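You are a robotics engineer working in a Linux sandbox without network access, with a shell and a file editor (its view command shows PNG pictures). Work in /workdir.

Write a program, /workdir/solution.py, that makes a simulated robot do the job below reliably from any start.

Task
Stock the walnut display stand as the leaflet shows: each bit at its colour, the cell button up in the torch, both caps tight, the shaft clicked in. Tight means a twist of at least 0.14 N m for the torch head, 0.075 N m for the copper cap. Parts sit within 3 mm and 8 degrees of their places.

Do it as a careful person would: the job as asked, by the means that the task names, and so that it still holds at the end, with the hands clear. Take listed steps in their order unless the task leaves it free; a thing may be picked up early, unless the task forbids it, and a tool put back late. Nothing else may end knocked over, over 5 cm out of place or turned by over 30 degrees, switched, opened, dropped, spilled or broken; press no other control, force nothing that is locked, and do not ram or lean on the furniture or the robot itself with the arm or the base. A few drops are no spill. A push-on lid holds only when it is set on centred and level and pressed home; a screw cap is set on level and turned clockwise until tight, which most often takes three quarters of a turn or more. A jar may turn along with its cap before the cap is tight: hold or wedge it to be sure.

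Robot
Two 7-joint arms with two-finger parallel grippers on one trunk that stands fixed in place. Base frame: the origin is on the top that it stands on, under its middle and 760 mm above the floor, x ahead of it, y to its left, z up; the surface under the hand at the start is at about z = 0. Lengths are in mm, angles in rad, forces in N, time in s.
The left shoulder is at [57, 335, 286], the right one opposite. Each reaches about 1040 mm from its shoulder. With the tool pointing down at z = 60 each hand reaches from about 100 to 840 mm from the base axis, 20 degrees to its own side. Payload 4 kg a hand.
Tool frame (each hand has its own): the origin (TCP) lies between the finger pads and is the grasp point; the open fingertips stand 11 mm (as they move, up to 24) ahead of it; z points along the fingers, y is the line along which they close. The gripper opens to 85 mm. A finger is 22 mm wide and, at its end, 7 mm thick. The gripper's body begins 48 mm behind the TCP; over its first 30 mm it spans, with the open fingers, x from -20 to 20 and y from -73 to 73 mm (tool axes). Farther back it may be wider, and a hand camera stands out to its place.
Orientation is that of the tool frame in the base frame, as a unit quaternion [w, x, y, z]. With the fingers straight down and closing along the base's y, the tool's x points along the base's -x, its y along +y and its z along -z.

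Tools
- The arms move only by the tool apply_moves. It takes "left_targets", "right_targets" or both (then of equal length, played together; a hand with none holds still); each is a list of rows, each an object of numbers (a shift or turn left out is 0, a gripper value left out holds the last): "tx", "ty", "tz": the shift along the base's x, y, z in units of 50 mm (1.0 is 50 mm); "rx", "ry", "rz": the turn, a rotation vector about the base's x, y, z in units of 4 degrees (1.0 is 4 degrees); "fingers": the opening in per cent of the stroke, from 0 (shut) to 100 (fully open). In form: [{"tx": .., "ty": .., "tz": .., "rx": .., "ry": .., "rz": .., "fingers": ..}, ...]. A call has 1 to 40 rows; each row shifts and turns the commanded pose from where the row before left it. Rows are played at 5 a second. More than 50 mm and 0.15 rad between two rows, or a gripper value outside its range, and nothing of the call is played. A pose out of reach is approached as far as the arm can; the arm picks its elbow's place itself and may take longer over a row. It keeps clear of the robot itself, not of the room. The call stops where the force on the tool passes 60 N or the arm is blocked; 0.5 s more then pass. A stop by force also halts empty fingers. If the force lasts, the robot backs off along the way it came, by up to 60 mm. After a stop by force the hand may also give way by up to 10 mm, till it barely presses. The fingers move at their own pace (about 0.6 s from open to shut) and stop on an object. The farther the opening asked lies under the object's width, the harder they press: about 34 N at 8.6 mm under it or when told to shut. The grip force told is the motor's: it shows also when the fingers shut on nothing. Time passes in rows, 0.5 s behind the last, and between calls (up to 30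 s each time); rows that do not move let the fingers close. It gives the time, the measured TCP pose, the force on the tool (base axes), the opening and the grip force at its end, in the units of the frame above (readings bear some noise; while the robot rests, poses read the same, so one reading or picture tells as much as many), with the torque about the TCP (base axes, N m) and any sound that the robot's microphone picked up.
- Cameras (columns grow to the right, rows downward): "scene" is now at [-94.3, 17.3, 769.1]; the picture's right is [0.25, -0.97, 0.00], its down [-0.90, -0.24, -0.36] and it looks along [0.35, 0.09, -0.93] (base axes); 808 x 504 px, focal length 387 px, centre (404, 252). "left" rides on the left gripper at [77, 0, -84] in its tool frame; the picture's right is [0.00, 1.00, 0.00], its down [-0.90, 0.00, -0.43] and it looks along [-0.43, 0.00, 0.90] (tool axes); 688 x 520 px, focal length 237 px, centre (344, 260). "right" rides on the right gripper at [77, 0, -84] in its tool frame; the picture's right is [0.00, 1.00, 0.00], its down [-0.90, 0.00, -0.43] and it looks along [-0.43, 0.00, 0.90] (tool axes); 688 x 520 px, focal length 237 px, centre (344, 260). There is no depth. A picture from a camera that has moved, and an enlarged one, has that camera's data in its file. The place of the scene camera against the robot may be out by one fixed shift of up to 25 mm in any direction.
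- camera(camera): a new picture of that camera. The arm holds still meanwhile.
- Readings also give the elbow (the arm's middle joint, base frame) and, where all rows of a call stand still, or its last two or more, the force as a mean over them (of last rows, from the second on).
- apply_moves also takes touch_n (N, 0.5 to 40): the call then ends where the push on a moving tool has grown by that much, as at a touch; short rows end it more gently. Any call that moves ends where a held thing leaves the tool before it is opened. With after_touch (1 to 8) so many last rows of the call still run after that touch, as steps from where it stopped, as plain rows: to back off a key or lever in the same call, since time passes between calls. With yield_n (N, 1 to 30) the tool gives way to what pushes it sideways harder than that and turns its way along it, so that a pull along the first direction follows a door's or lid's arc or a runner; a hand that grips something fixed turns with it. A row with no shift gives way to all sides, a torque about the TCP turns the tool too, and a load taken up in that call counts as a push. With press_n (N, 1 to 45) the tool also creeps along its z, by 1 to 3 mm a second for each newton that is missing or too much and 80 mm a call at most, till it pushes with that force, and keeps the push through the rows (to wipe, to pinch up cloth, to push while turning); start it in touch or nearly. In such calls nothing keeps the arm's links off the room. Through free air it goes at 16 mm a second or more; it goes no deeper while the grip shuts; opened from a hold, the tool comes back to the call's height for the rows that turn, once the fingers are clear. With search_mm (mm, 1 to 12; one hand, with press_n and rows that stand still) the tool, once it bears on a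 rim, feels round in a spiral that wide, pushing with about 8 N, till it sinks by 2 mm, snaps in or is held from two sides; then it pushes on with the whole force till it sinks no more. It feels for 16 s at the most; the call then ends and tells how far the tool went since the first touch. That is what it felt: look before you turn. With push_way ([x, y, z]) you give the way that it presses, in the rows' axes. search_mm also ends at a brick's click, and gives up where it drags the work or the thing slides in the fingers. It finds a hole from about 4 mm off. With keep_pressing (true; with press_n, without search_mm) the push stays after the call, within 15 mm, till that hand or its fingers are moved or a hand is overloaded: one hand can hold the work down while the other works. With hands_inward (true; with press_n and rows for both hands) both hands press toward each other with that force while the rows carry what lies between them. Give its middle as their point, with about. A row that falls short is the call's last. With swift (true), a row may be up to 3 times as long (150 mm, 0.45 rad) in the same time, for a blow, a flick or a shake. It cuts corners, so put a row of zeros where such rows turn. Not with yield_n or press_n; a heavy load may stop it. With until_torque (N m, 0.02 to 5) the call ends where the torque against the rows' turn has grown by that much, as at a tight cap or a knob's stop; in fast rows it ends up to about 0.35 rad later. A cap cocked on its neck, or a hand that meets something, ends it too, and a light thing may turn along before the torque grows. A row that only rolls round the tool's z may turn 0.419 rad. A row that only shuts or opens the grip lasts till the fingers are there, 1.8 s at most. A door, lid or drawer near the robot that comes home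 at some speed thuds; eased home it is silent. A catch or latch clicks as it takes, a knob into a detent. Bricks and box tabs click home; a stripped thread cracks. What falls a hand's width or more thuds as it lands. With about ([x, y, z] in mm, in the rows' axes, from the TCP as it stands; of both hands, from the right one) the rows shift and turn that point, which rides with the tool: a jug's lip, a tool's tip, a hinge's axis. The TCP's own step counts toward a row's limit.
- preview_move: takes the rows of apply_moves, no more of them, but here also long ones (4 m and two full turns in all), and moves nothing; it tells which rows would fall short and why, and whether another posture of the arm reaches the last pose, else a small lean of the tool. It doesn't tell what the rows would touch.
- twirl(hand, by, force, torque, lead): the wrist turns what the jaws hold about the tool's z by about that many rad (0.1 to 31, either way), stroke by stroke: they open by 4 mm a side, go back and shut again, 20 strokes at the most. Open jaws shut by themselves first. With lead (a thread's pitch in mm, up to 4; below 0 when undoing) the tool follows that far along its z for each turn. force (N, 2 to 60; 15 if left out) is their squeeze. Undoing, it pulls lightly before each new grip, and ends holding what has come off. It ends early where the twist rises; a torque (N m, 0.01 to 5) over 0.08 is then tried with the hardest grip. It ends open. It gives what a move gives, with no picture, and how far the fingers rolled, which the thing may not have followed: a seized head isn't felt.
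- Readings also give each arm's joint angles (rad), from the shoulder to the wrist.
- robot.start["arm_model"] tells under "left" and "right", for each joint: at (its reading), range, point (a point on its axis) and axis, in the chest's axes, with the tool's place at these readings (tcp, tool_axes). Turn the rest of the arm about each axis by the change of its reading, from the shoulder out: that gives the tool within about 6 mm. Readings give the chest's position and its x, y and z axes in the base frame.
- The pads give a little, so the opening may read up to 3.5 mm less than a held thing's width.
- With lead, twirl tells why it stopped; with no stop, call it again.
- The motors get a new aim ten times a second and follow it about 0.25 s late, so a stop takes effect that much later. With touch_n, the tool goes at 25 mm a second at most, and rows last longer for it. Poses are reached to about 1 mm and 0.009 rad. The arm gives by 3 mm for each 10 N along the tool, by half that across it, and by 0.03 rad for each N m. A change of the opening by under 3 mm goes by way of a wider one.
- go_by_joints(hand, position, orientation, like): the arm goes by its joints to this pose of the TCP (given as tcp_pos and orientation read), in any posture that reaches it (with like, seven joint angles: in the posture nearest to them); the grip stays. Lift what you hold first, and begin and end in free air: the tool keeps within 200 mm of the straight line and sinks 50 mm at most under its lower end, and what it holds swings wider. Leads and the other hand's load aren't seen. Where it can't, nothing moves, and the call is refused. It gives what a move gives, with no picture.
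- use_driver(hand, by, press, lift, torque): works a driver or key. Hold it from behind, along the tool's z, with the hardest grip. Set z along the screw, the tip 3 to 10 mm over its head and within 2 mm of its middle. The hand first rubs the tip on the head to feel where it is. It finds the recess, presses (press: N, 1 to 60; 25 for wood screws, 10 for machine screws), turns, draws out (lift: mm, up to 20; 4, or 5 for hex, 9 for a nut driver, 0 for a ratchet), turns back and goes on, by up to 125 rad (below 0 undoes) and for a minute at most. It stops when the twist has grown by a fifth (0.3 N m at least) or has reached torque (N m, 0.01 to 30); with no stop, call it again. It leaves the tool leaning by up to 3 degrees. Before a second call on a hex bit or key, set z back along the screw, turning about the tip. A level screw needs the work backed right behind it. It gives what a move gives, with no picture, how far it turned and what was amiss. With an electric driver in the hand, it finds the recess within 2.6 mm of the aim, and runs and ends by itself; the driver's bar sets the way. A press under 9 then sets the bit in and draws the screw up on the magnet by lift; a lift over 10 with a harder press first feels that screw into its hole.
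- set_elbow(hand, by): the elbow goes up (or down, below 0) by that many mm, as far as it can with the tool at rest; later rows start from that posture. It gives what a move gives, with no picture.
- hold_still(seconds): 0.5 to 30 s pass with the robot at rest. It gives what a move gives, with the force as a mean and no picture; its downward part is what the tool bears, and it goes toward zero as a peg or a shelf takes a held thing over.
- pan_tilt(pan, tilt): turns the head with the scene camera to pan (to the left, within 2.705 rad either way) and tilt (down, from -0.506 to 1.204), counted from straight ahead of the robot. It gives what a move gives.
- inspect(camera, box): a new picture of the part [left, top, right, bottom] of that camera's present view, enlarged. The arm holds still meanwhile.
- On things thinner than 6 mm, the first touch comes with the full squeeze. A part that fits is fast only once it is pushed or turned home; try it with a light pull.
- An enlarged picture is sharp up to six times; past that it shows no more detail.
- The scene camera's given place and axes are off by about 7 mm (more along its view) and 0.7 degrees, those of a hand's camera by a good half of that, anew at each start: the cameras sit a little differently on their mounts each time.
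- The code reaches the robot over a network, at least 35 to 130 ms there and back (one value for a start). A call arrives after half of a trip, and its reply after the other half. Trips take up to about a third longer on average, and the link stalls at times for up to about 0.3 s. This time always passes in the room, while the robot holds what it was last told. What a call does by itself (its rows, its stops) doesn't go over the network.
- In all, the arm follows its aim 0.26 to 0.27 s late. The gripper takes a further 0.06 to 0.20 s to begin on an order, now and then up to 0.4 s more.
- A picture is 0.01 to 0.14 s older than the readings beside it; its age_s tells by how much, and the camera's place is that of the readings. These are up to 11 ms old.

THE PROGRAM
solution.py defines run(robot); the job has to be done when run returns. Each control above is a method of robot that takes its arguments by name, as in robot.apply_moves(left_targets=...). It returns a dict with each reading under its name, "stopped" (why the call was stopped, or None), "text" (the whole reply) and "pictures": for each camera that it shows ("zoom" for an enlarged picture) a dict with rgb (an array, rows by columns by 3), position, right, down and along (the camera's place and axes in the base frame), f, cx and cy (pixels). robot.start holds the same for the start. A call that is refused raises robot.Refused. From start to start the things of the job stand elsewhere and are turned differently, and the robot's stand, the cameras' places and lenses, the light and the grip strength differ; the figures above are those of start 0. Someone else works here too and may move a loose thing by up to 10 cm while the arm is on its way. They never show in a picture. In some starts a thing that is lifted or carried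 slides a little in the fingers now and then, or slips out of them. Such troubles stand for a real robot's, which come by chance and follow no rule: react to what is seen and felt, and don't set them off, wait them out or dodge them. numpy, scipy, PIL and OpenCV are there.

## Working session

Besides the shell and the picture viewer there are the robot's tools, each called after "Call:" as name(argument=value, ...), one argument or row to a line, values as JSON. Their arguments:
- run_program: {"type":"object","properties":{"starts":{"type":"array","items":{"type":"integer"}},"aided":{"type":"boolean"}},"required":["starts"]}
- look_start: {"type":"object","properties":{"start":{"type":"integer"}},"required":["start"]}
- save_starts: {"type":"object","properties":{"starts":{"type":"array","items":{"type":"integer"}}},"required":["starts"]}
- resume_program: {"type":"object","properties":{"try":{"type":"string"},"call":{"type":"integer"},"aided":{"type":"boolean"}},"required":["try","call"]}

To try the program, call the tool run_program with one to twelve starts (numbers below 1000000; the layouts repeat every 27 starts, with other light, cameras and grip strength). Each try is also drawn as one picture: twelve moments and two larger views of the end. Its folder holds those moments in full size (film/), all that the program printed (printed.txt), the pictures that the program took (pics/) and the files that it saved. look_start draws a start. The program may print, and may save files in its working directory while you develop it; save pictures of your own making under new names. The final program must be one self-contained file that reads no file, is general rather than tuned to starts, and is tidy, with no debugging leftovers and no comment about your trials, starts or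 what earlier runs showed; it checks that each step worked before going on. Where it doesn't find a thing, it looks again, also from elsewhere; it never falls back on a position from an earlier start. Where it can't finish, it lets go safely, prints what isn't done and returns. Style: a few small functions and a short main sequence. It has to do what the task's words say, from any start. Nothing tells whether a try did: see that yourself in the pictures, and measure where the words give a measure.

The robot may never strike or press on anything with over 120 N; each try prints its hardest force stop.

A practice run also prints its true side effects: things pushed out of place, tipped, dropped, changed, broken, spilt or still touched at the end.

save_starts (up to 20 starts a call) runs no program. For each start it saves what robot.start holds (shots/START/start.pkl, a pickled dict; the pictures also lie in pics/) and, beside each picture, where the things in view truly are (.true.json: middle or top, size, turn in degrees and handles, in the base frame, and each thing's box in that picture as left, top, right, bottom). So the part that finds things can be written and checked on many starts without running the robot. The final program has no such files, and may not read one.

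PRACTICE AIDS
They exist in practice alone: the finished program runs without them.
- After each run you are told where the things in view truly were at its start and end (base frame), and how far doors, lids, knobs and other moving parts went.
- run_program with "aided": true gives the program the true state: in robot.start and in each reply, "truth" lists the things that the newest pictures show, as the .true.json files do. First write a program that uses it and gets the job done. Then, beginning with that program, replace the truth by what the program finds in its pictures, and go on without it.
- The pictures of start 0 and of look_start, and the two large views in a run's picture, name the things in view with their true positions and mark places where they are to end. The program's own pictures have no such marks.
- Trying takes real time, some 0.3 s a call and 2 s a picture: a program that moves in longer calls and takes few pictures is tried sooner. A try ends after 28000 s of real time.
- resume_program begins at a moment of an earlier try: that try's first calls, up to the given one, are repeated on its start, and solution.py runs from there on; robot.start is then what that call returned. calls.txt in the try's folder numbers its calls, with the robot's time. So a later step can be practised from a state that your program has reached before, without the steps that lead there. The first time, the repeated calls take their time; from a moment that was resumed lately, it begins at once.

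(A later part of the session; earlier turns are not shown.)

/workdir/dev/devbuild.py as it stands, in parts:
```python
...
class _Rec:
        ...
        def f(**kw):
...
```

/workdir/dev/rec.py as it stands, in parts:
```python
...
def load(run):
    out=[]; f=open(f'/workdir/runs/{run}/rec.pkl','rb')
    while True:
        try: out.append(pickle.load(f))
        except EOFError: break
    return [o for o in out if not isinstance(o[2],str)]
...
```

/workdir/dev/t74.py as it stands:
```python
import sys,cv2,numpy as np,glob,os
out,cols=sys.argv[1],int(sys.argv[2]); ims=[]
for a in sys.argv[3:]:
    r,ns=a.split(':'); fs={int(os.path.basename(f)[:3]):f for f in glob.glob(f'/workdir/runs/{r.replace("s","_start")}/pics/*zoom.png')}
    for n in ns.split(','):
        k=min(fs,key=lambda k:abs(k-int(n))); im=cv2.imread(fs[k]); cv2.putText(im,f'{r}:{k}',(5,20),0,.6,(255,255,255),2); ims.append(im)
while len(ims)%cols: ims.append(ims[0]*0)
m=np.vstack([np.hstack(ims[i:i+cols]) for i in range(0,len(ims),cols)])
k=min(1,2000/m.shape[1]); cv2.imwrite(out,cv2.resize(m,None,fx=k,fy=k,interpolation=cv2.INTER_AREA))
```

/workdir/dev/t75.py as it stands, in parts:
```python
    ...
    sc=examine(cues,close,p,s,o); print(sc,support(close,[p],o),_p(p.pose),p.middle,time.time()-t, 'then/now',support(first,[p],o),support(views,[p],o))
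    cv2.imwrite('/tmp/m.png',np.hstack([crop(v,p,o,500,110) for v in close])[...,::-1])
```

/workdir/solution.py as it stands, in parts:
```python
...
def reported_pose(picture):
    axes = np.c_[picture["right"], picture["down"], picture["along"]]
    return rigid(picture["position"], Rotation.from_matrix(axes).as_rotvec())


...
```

```bash
cd /workdir/dev; cmp ../solution.py ../runs/043_start234/solution.py && echo same-as-tested; cat > t79.py <<'E'
import glob,json,cv2,numpy as np
def pics(s): return sorted(glob.glob(f'/workdir/runs/043_start{s}/pics/*zoom.json'))
def seen(f,P):
    c=json.load(open(f)); d=np.array(P,float)-c['position']; z=d@c['along']
    u=c['cx']+c['f']*(d@c['right'])/z; v=c['cy']+c['f']*(d@c['down'])/z
    return (z>0)&(u>10)&(u<678)&(v>10)&(v<510)
def im(f):
    i=cv2.imread(f[:-4]+'png'); cv2.putText(i,f.split('start')[1][:3]+':'+f.split('/')[-1][:3],(5,25),0,.9,(255,255,255),2); return i
def mont(ims,cols,out):
    while len(ims)%cols: ims.append(ims[0]*0)
    m=np.vstack([np.hstack(ims[i:i+cols]) for i in range(0,len(ims),cols)]); k=min(1,1900/m.shape[1]); cv2.imwrite(out,cv2.resize(m,None,fx=k,fy=k,interpolation=cv2.INTER_AREA))
H={225:((222,98),(245,51)),226:((250,144),(257,92)),228:((232,132),(225,81)),229:((305,71),(301,20)),230:((274,76),(278,24)),231:((288,90),(293,39)),232:((263,125),(260,73)),233:((246,173),(251,121)),234:((322,75),(305,26))}
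ims=[]
for s,(b,h) in H.items():
    c=2*np.array(h)-b; P=[(*b,90),(*h,105),(*c,65)]
    fs=pics(s)[-40:]; ims.append(im(max(enumerate(fs),key=lambda e:(seen(e[1],P).sum(),e[0]))[1]))
B=[(166+2.9*k,40+20.8*k,55) for k in range(6)]
fs=pics(228)[-8:]; ims+= [im(f) for _,f in sorted(enumerate(fs),key=lambda e:(-seen(e[1],B).sum(),-e[0]))[:2]]
B=[(213-3.2*k,37+20.8*k,55) for k in range(6)]
fs=pics(226)[-7:]; ims+= [im(f) for _,f in sorted(enumerate(fs),key=lambda e:(-seen(e[1],B).sum(),-e[0]))[:1]]
mont(ims,4,'/tmp/m.png')
fs=[f for f in pics(227)[30:] if seen(f,[(441,192,14)])[0] and json.load(open(f))['f']>500]
mont([im(f) for f in fs[:4]+fs[-2:]],3,'/tmp/n.png')
E
python3 t79.py
```

```text
same-as-tested
```

View /tmp/m.png

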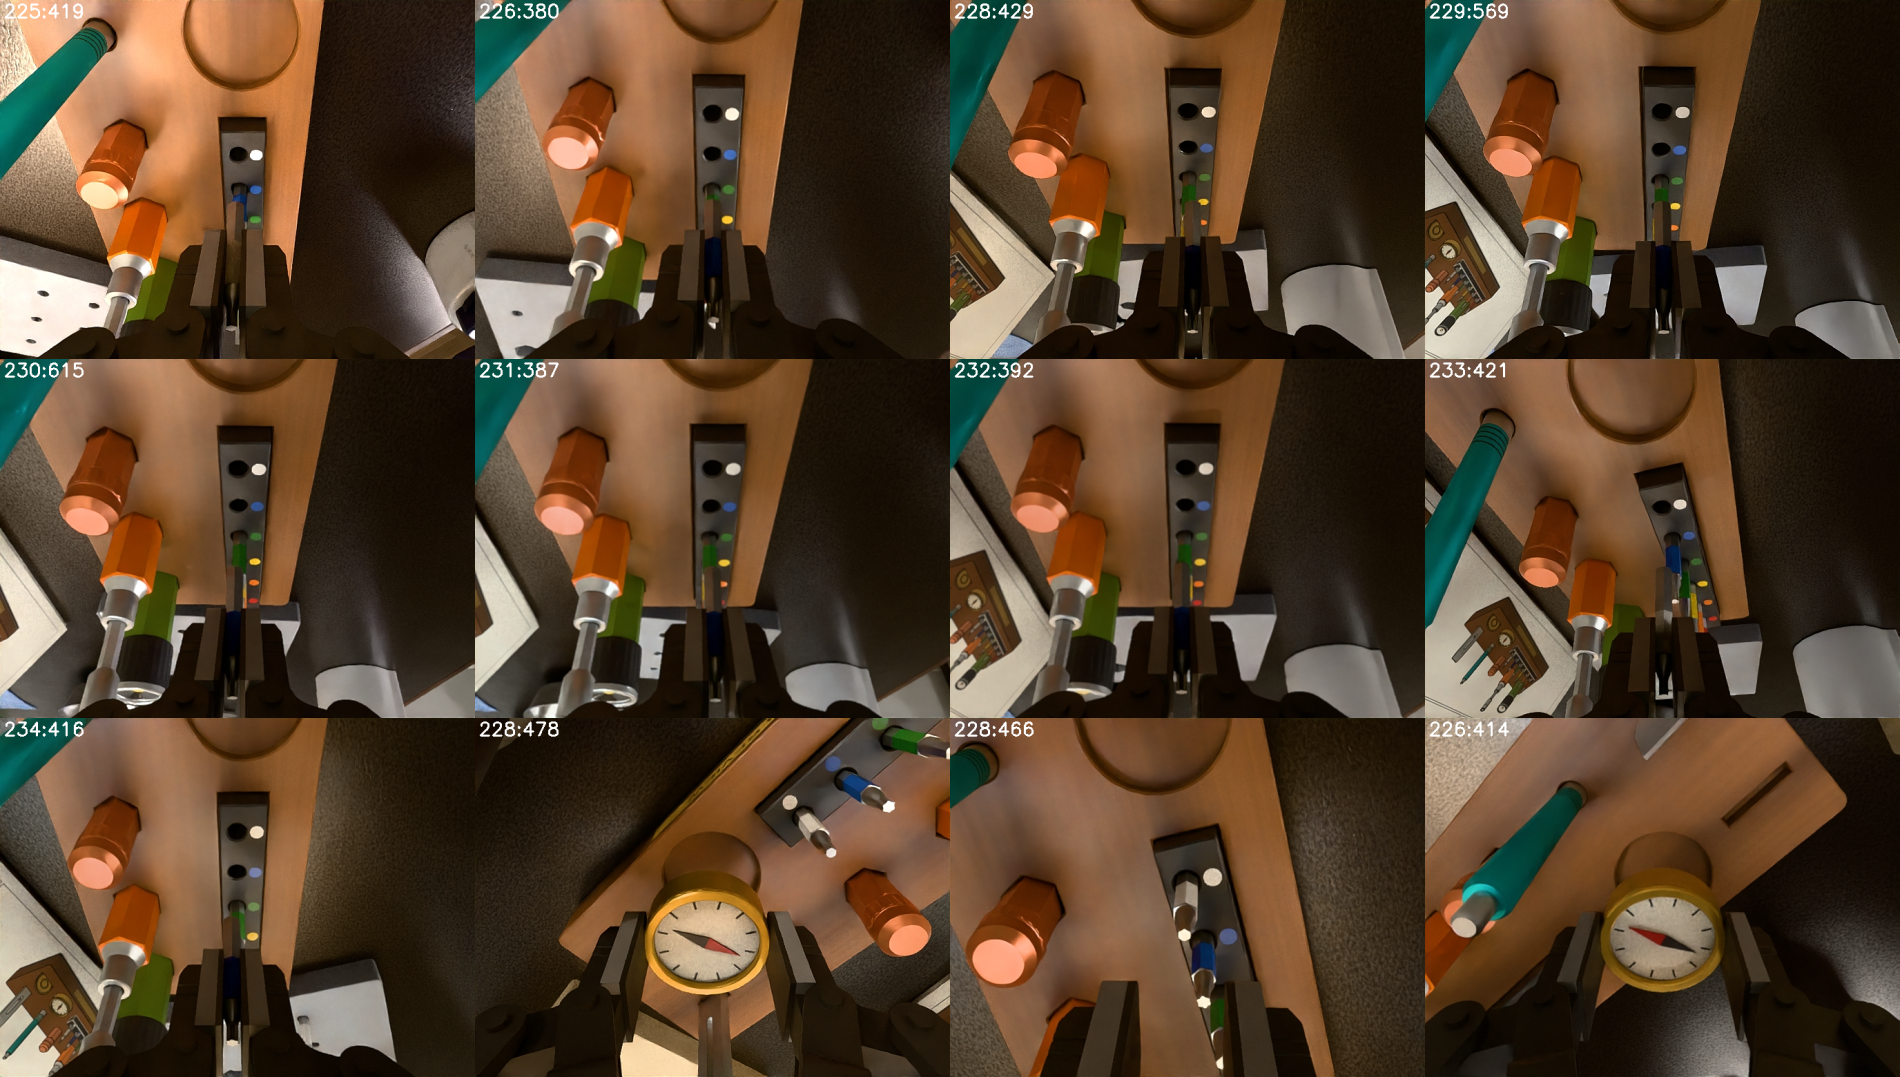

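View /tmp/n.png

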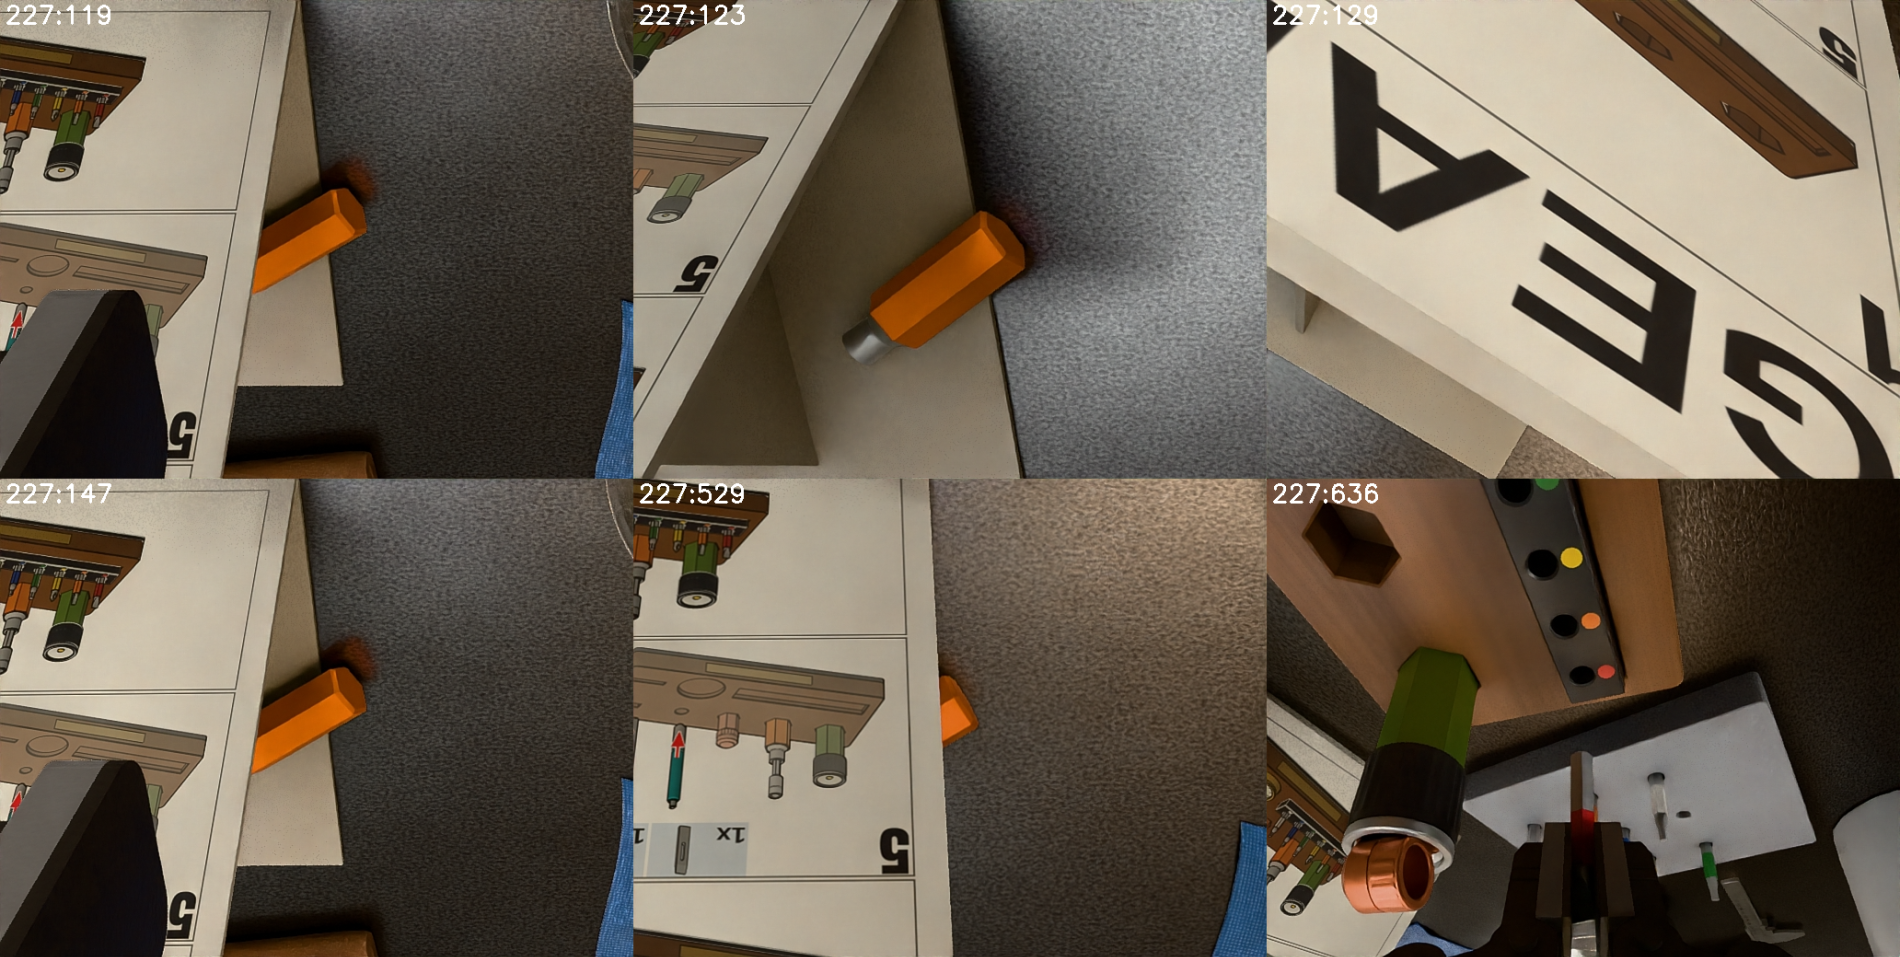

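```bash
cd /workdir/dev; N=$(ls ../runs/043_start228/pics | grep zoom.png | cut -c1-3 | awk '$1+0<429' | tail -13 | head -12 | tr '\n' ',' | sed 's/,$//'); python3 t74.py /tmp/m.png 4 042s228:$N; grep -n "open(\|pickle\|truth" ../solution.py | head -3
```

```text
Traceback (most recent call last):
  File "/workdir/dev/t74.py", line 6, in <module>
    k=min(fs,key=lambda k:abs(k-int(n))); im=cv2.imread(fs[k]); cv2.putText(im,f'{r}:{k}',(5,20),0,.6,(255,255,255),2); ims.append(im)
ValueError: min() iterable argument is empty
```

View /tmp/m.png

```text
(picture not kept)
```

```bash
cd /workdir/dev; N=$(ls ../runs/043_start228/pics | grep zoom.png | cut -c1-3 | awk '$1+0<429' | tail -13 | head -12 | tr '\n' ',' | sed 's/,$//'); python3 t74.py /tmp/m.png 4 043s228:$N
```

```text
(no output)
```

View /tmp/m.png

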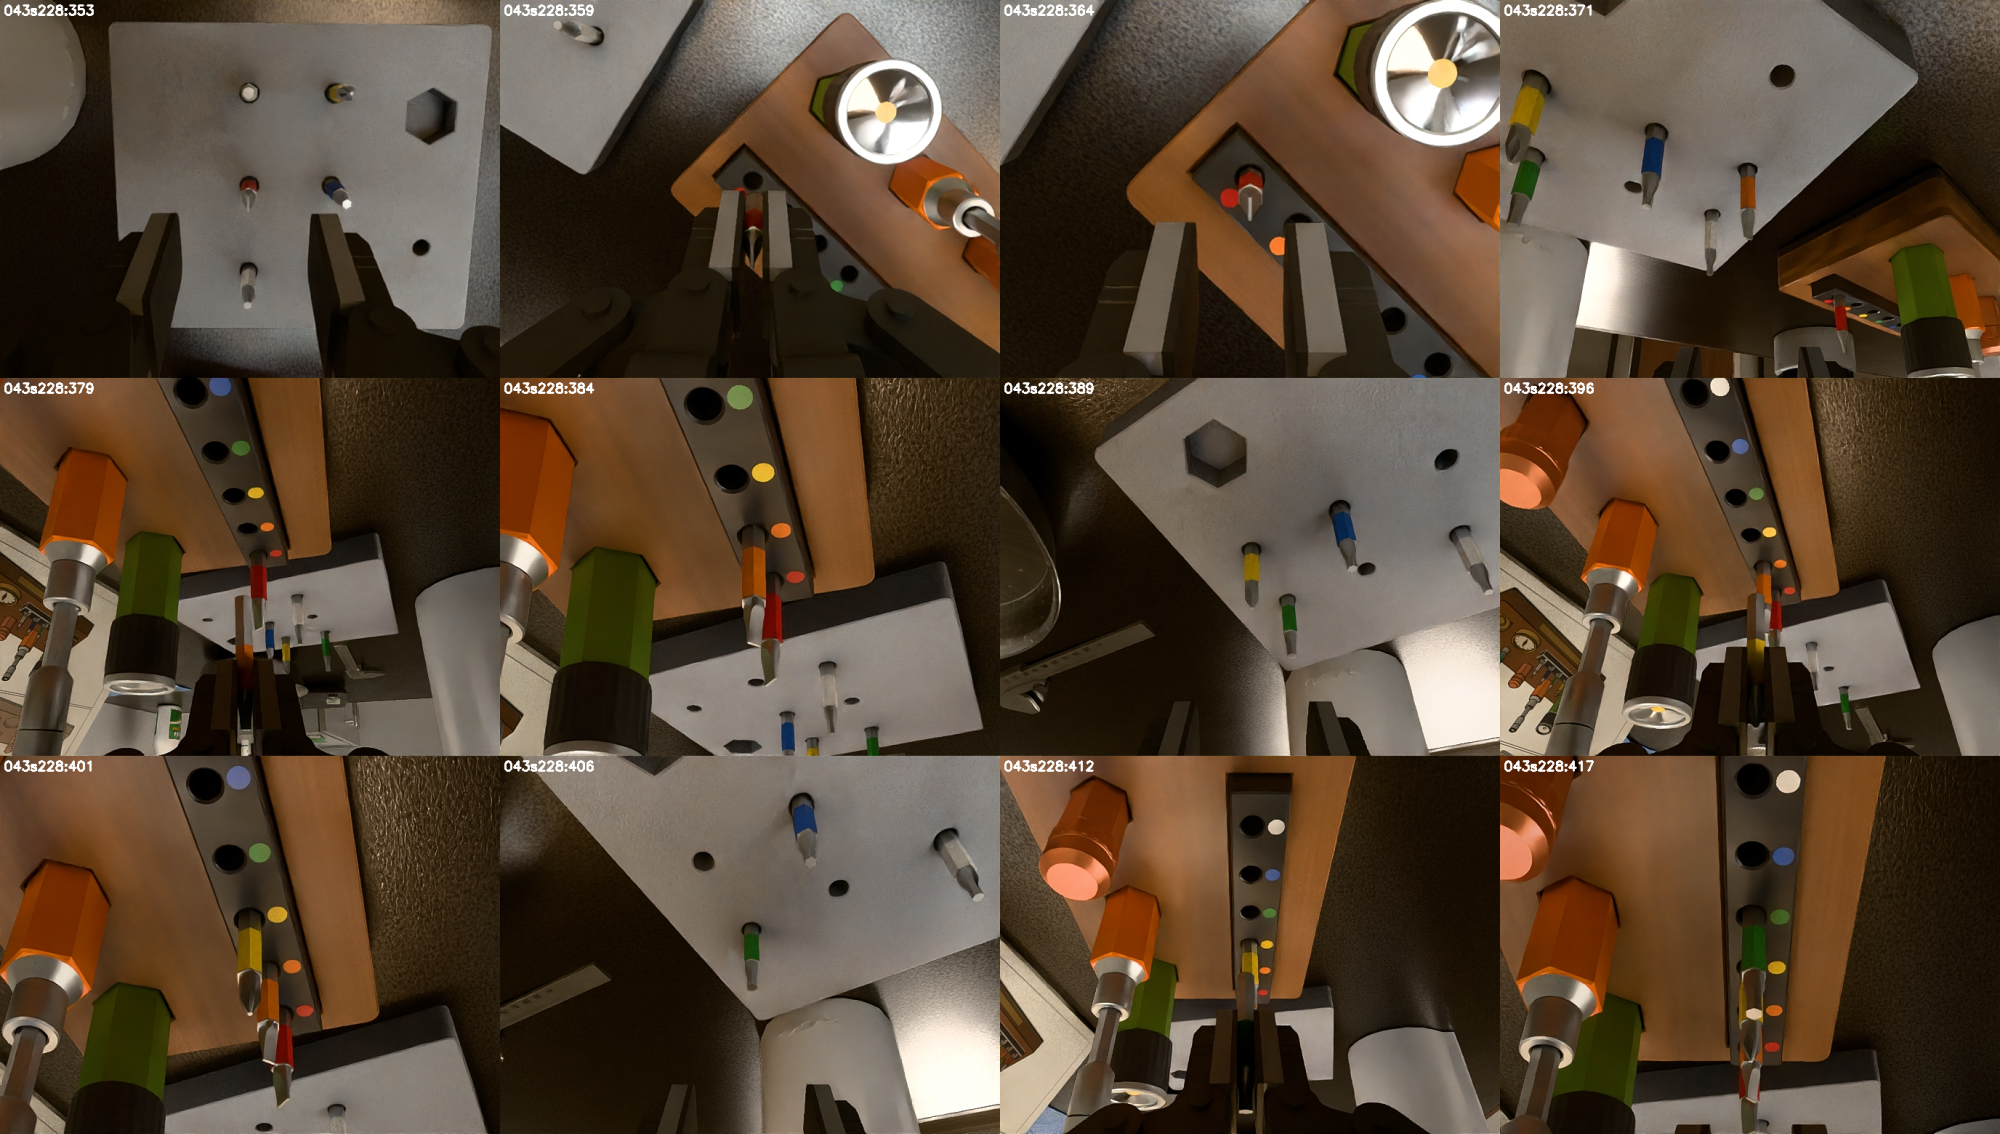

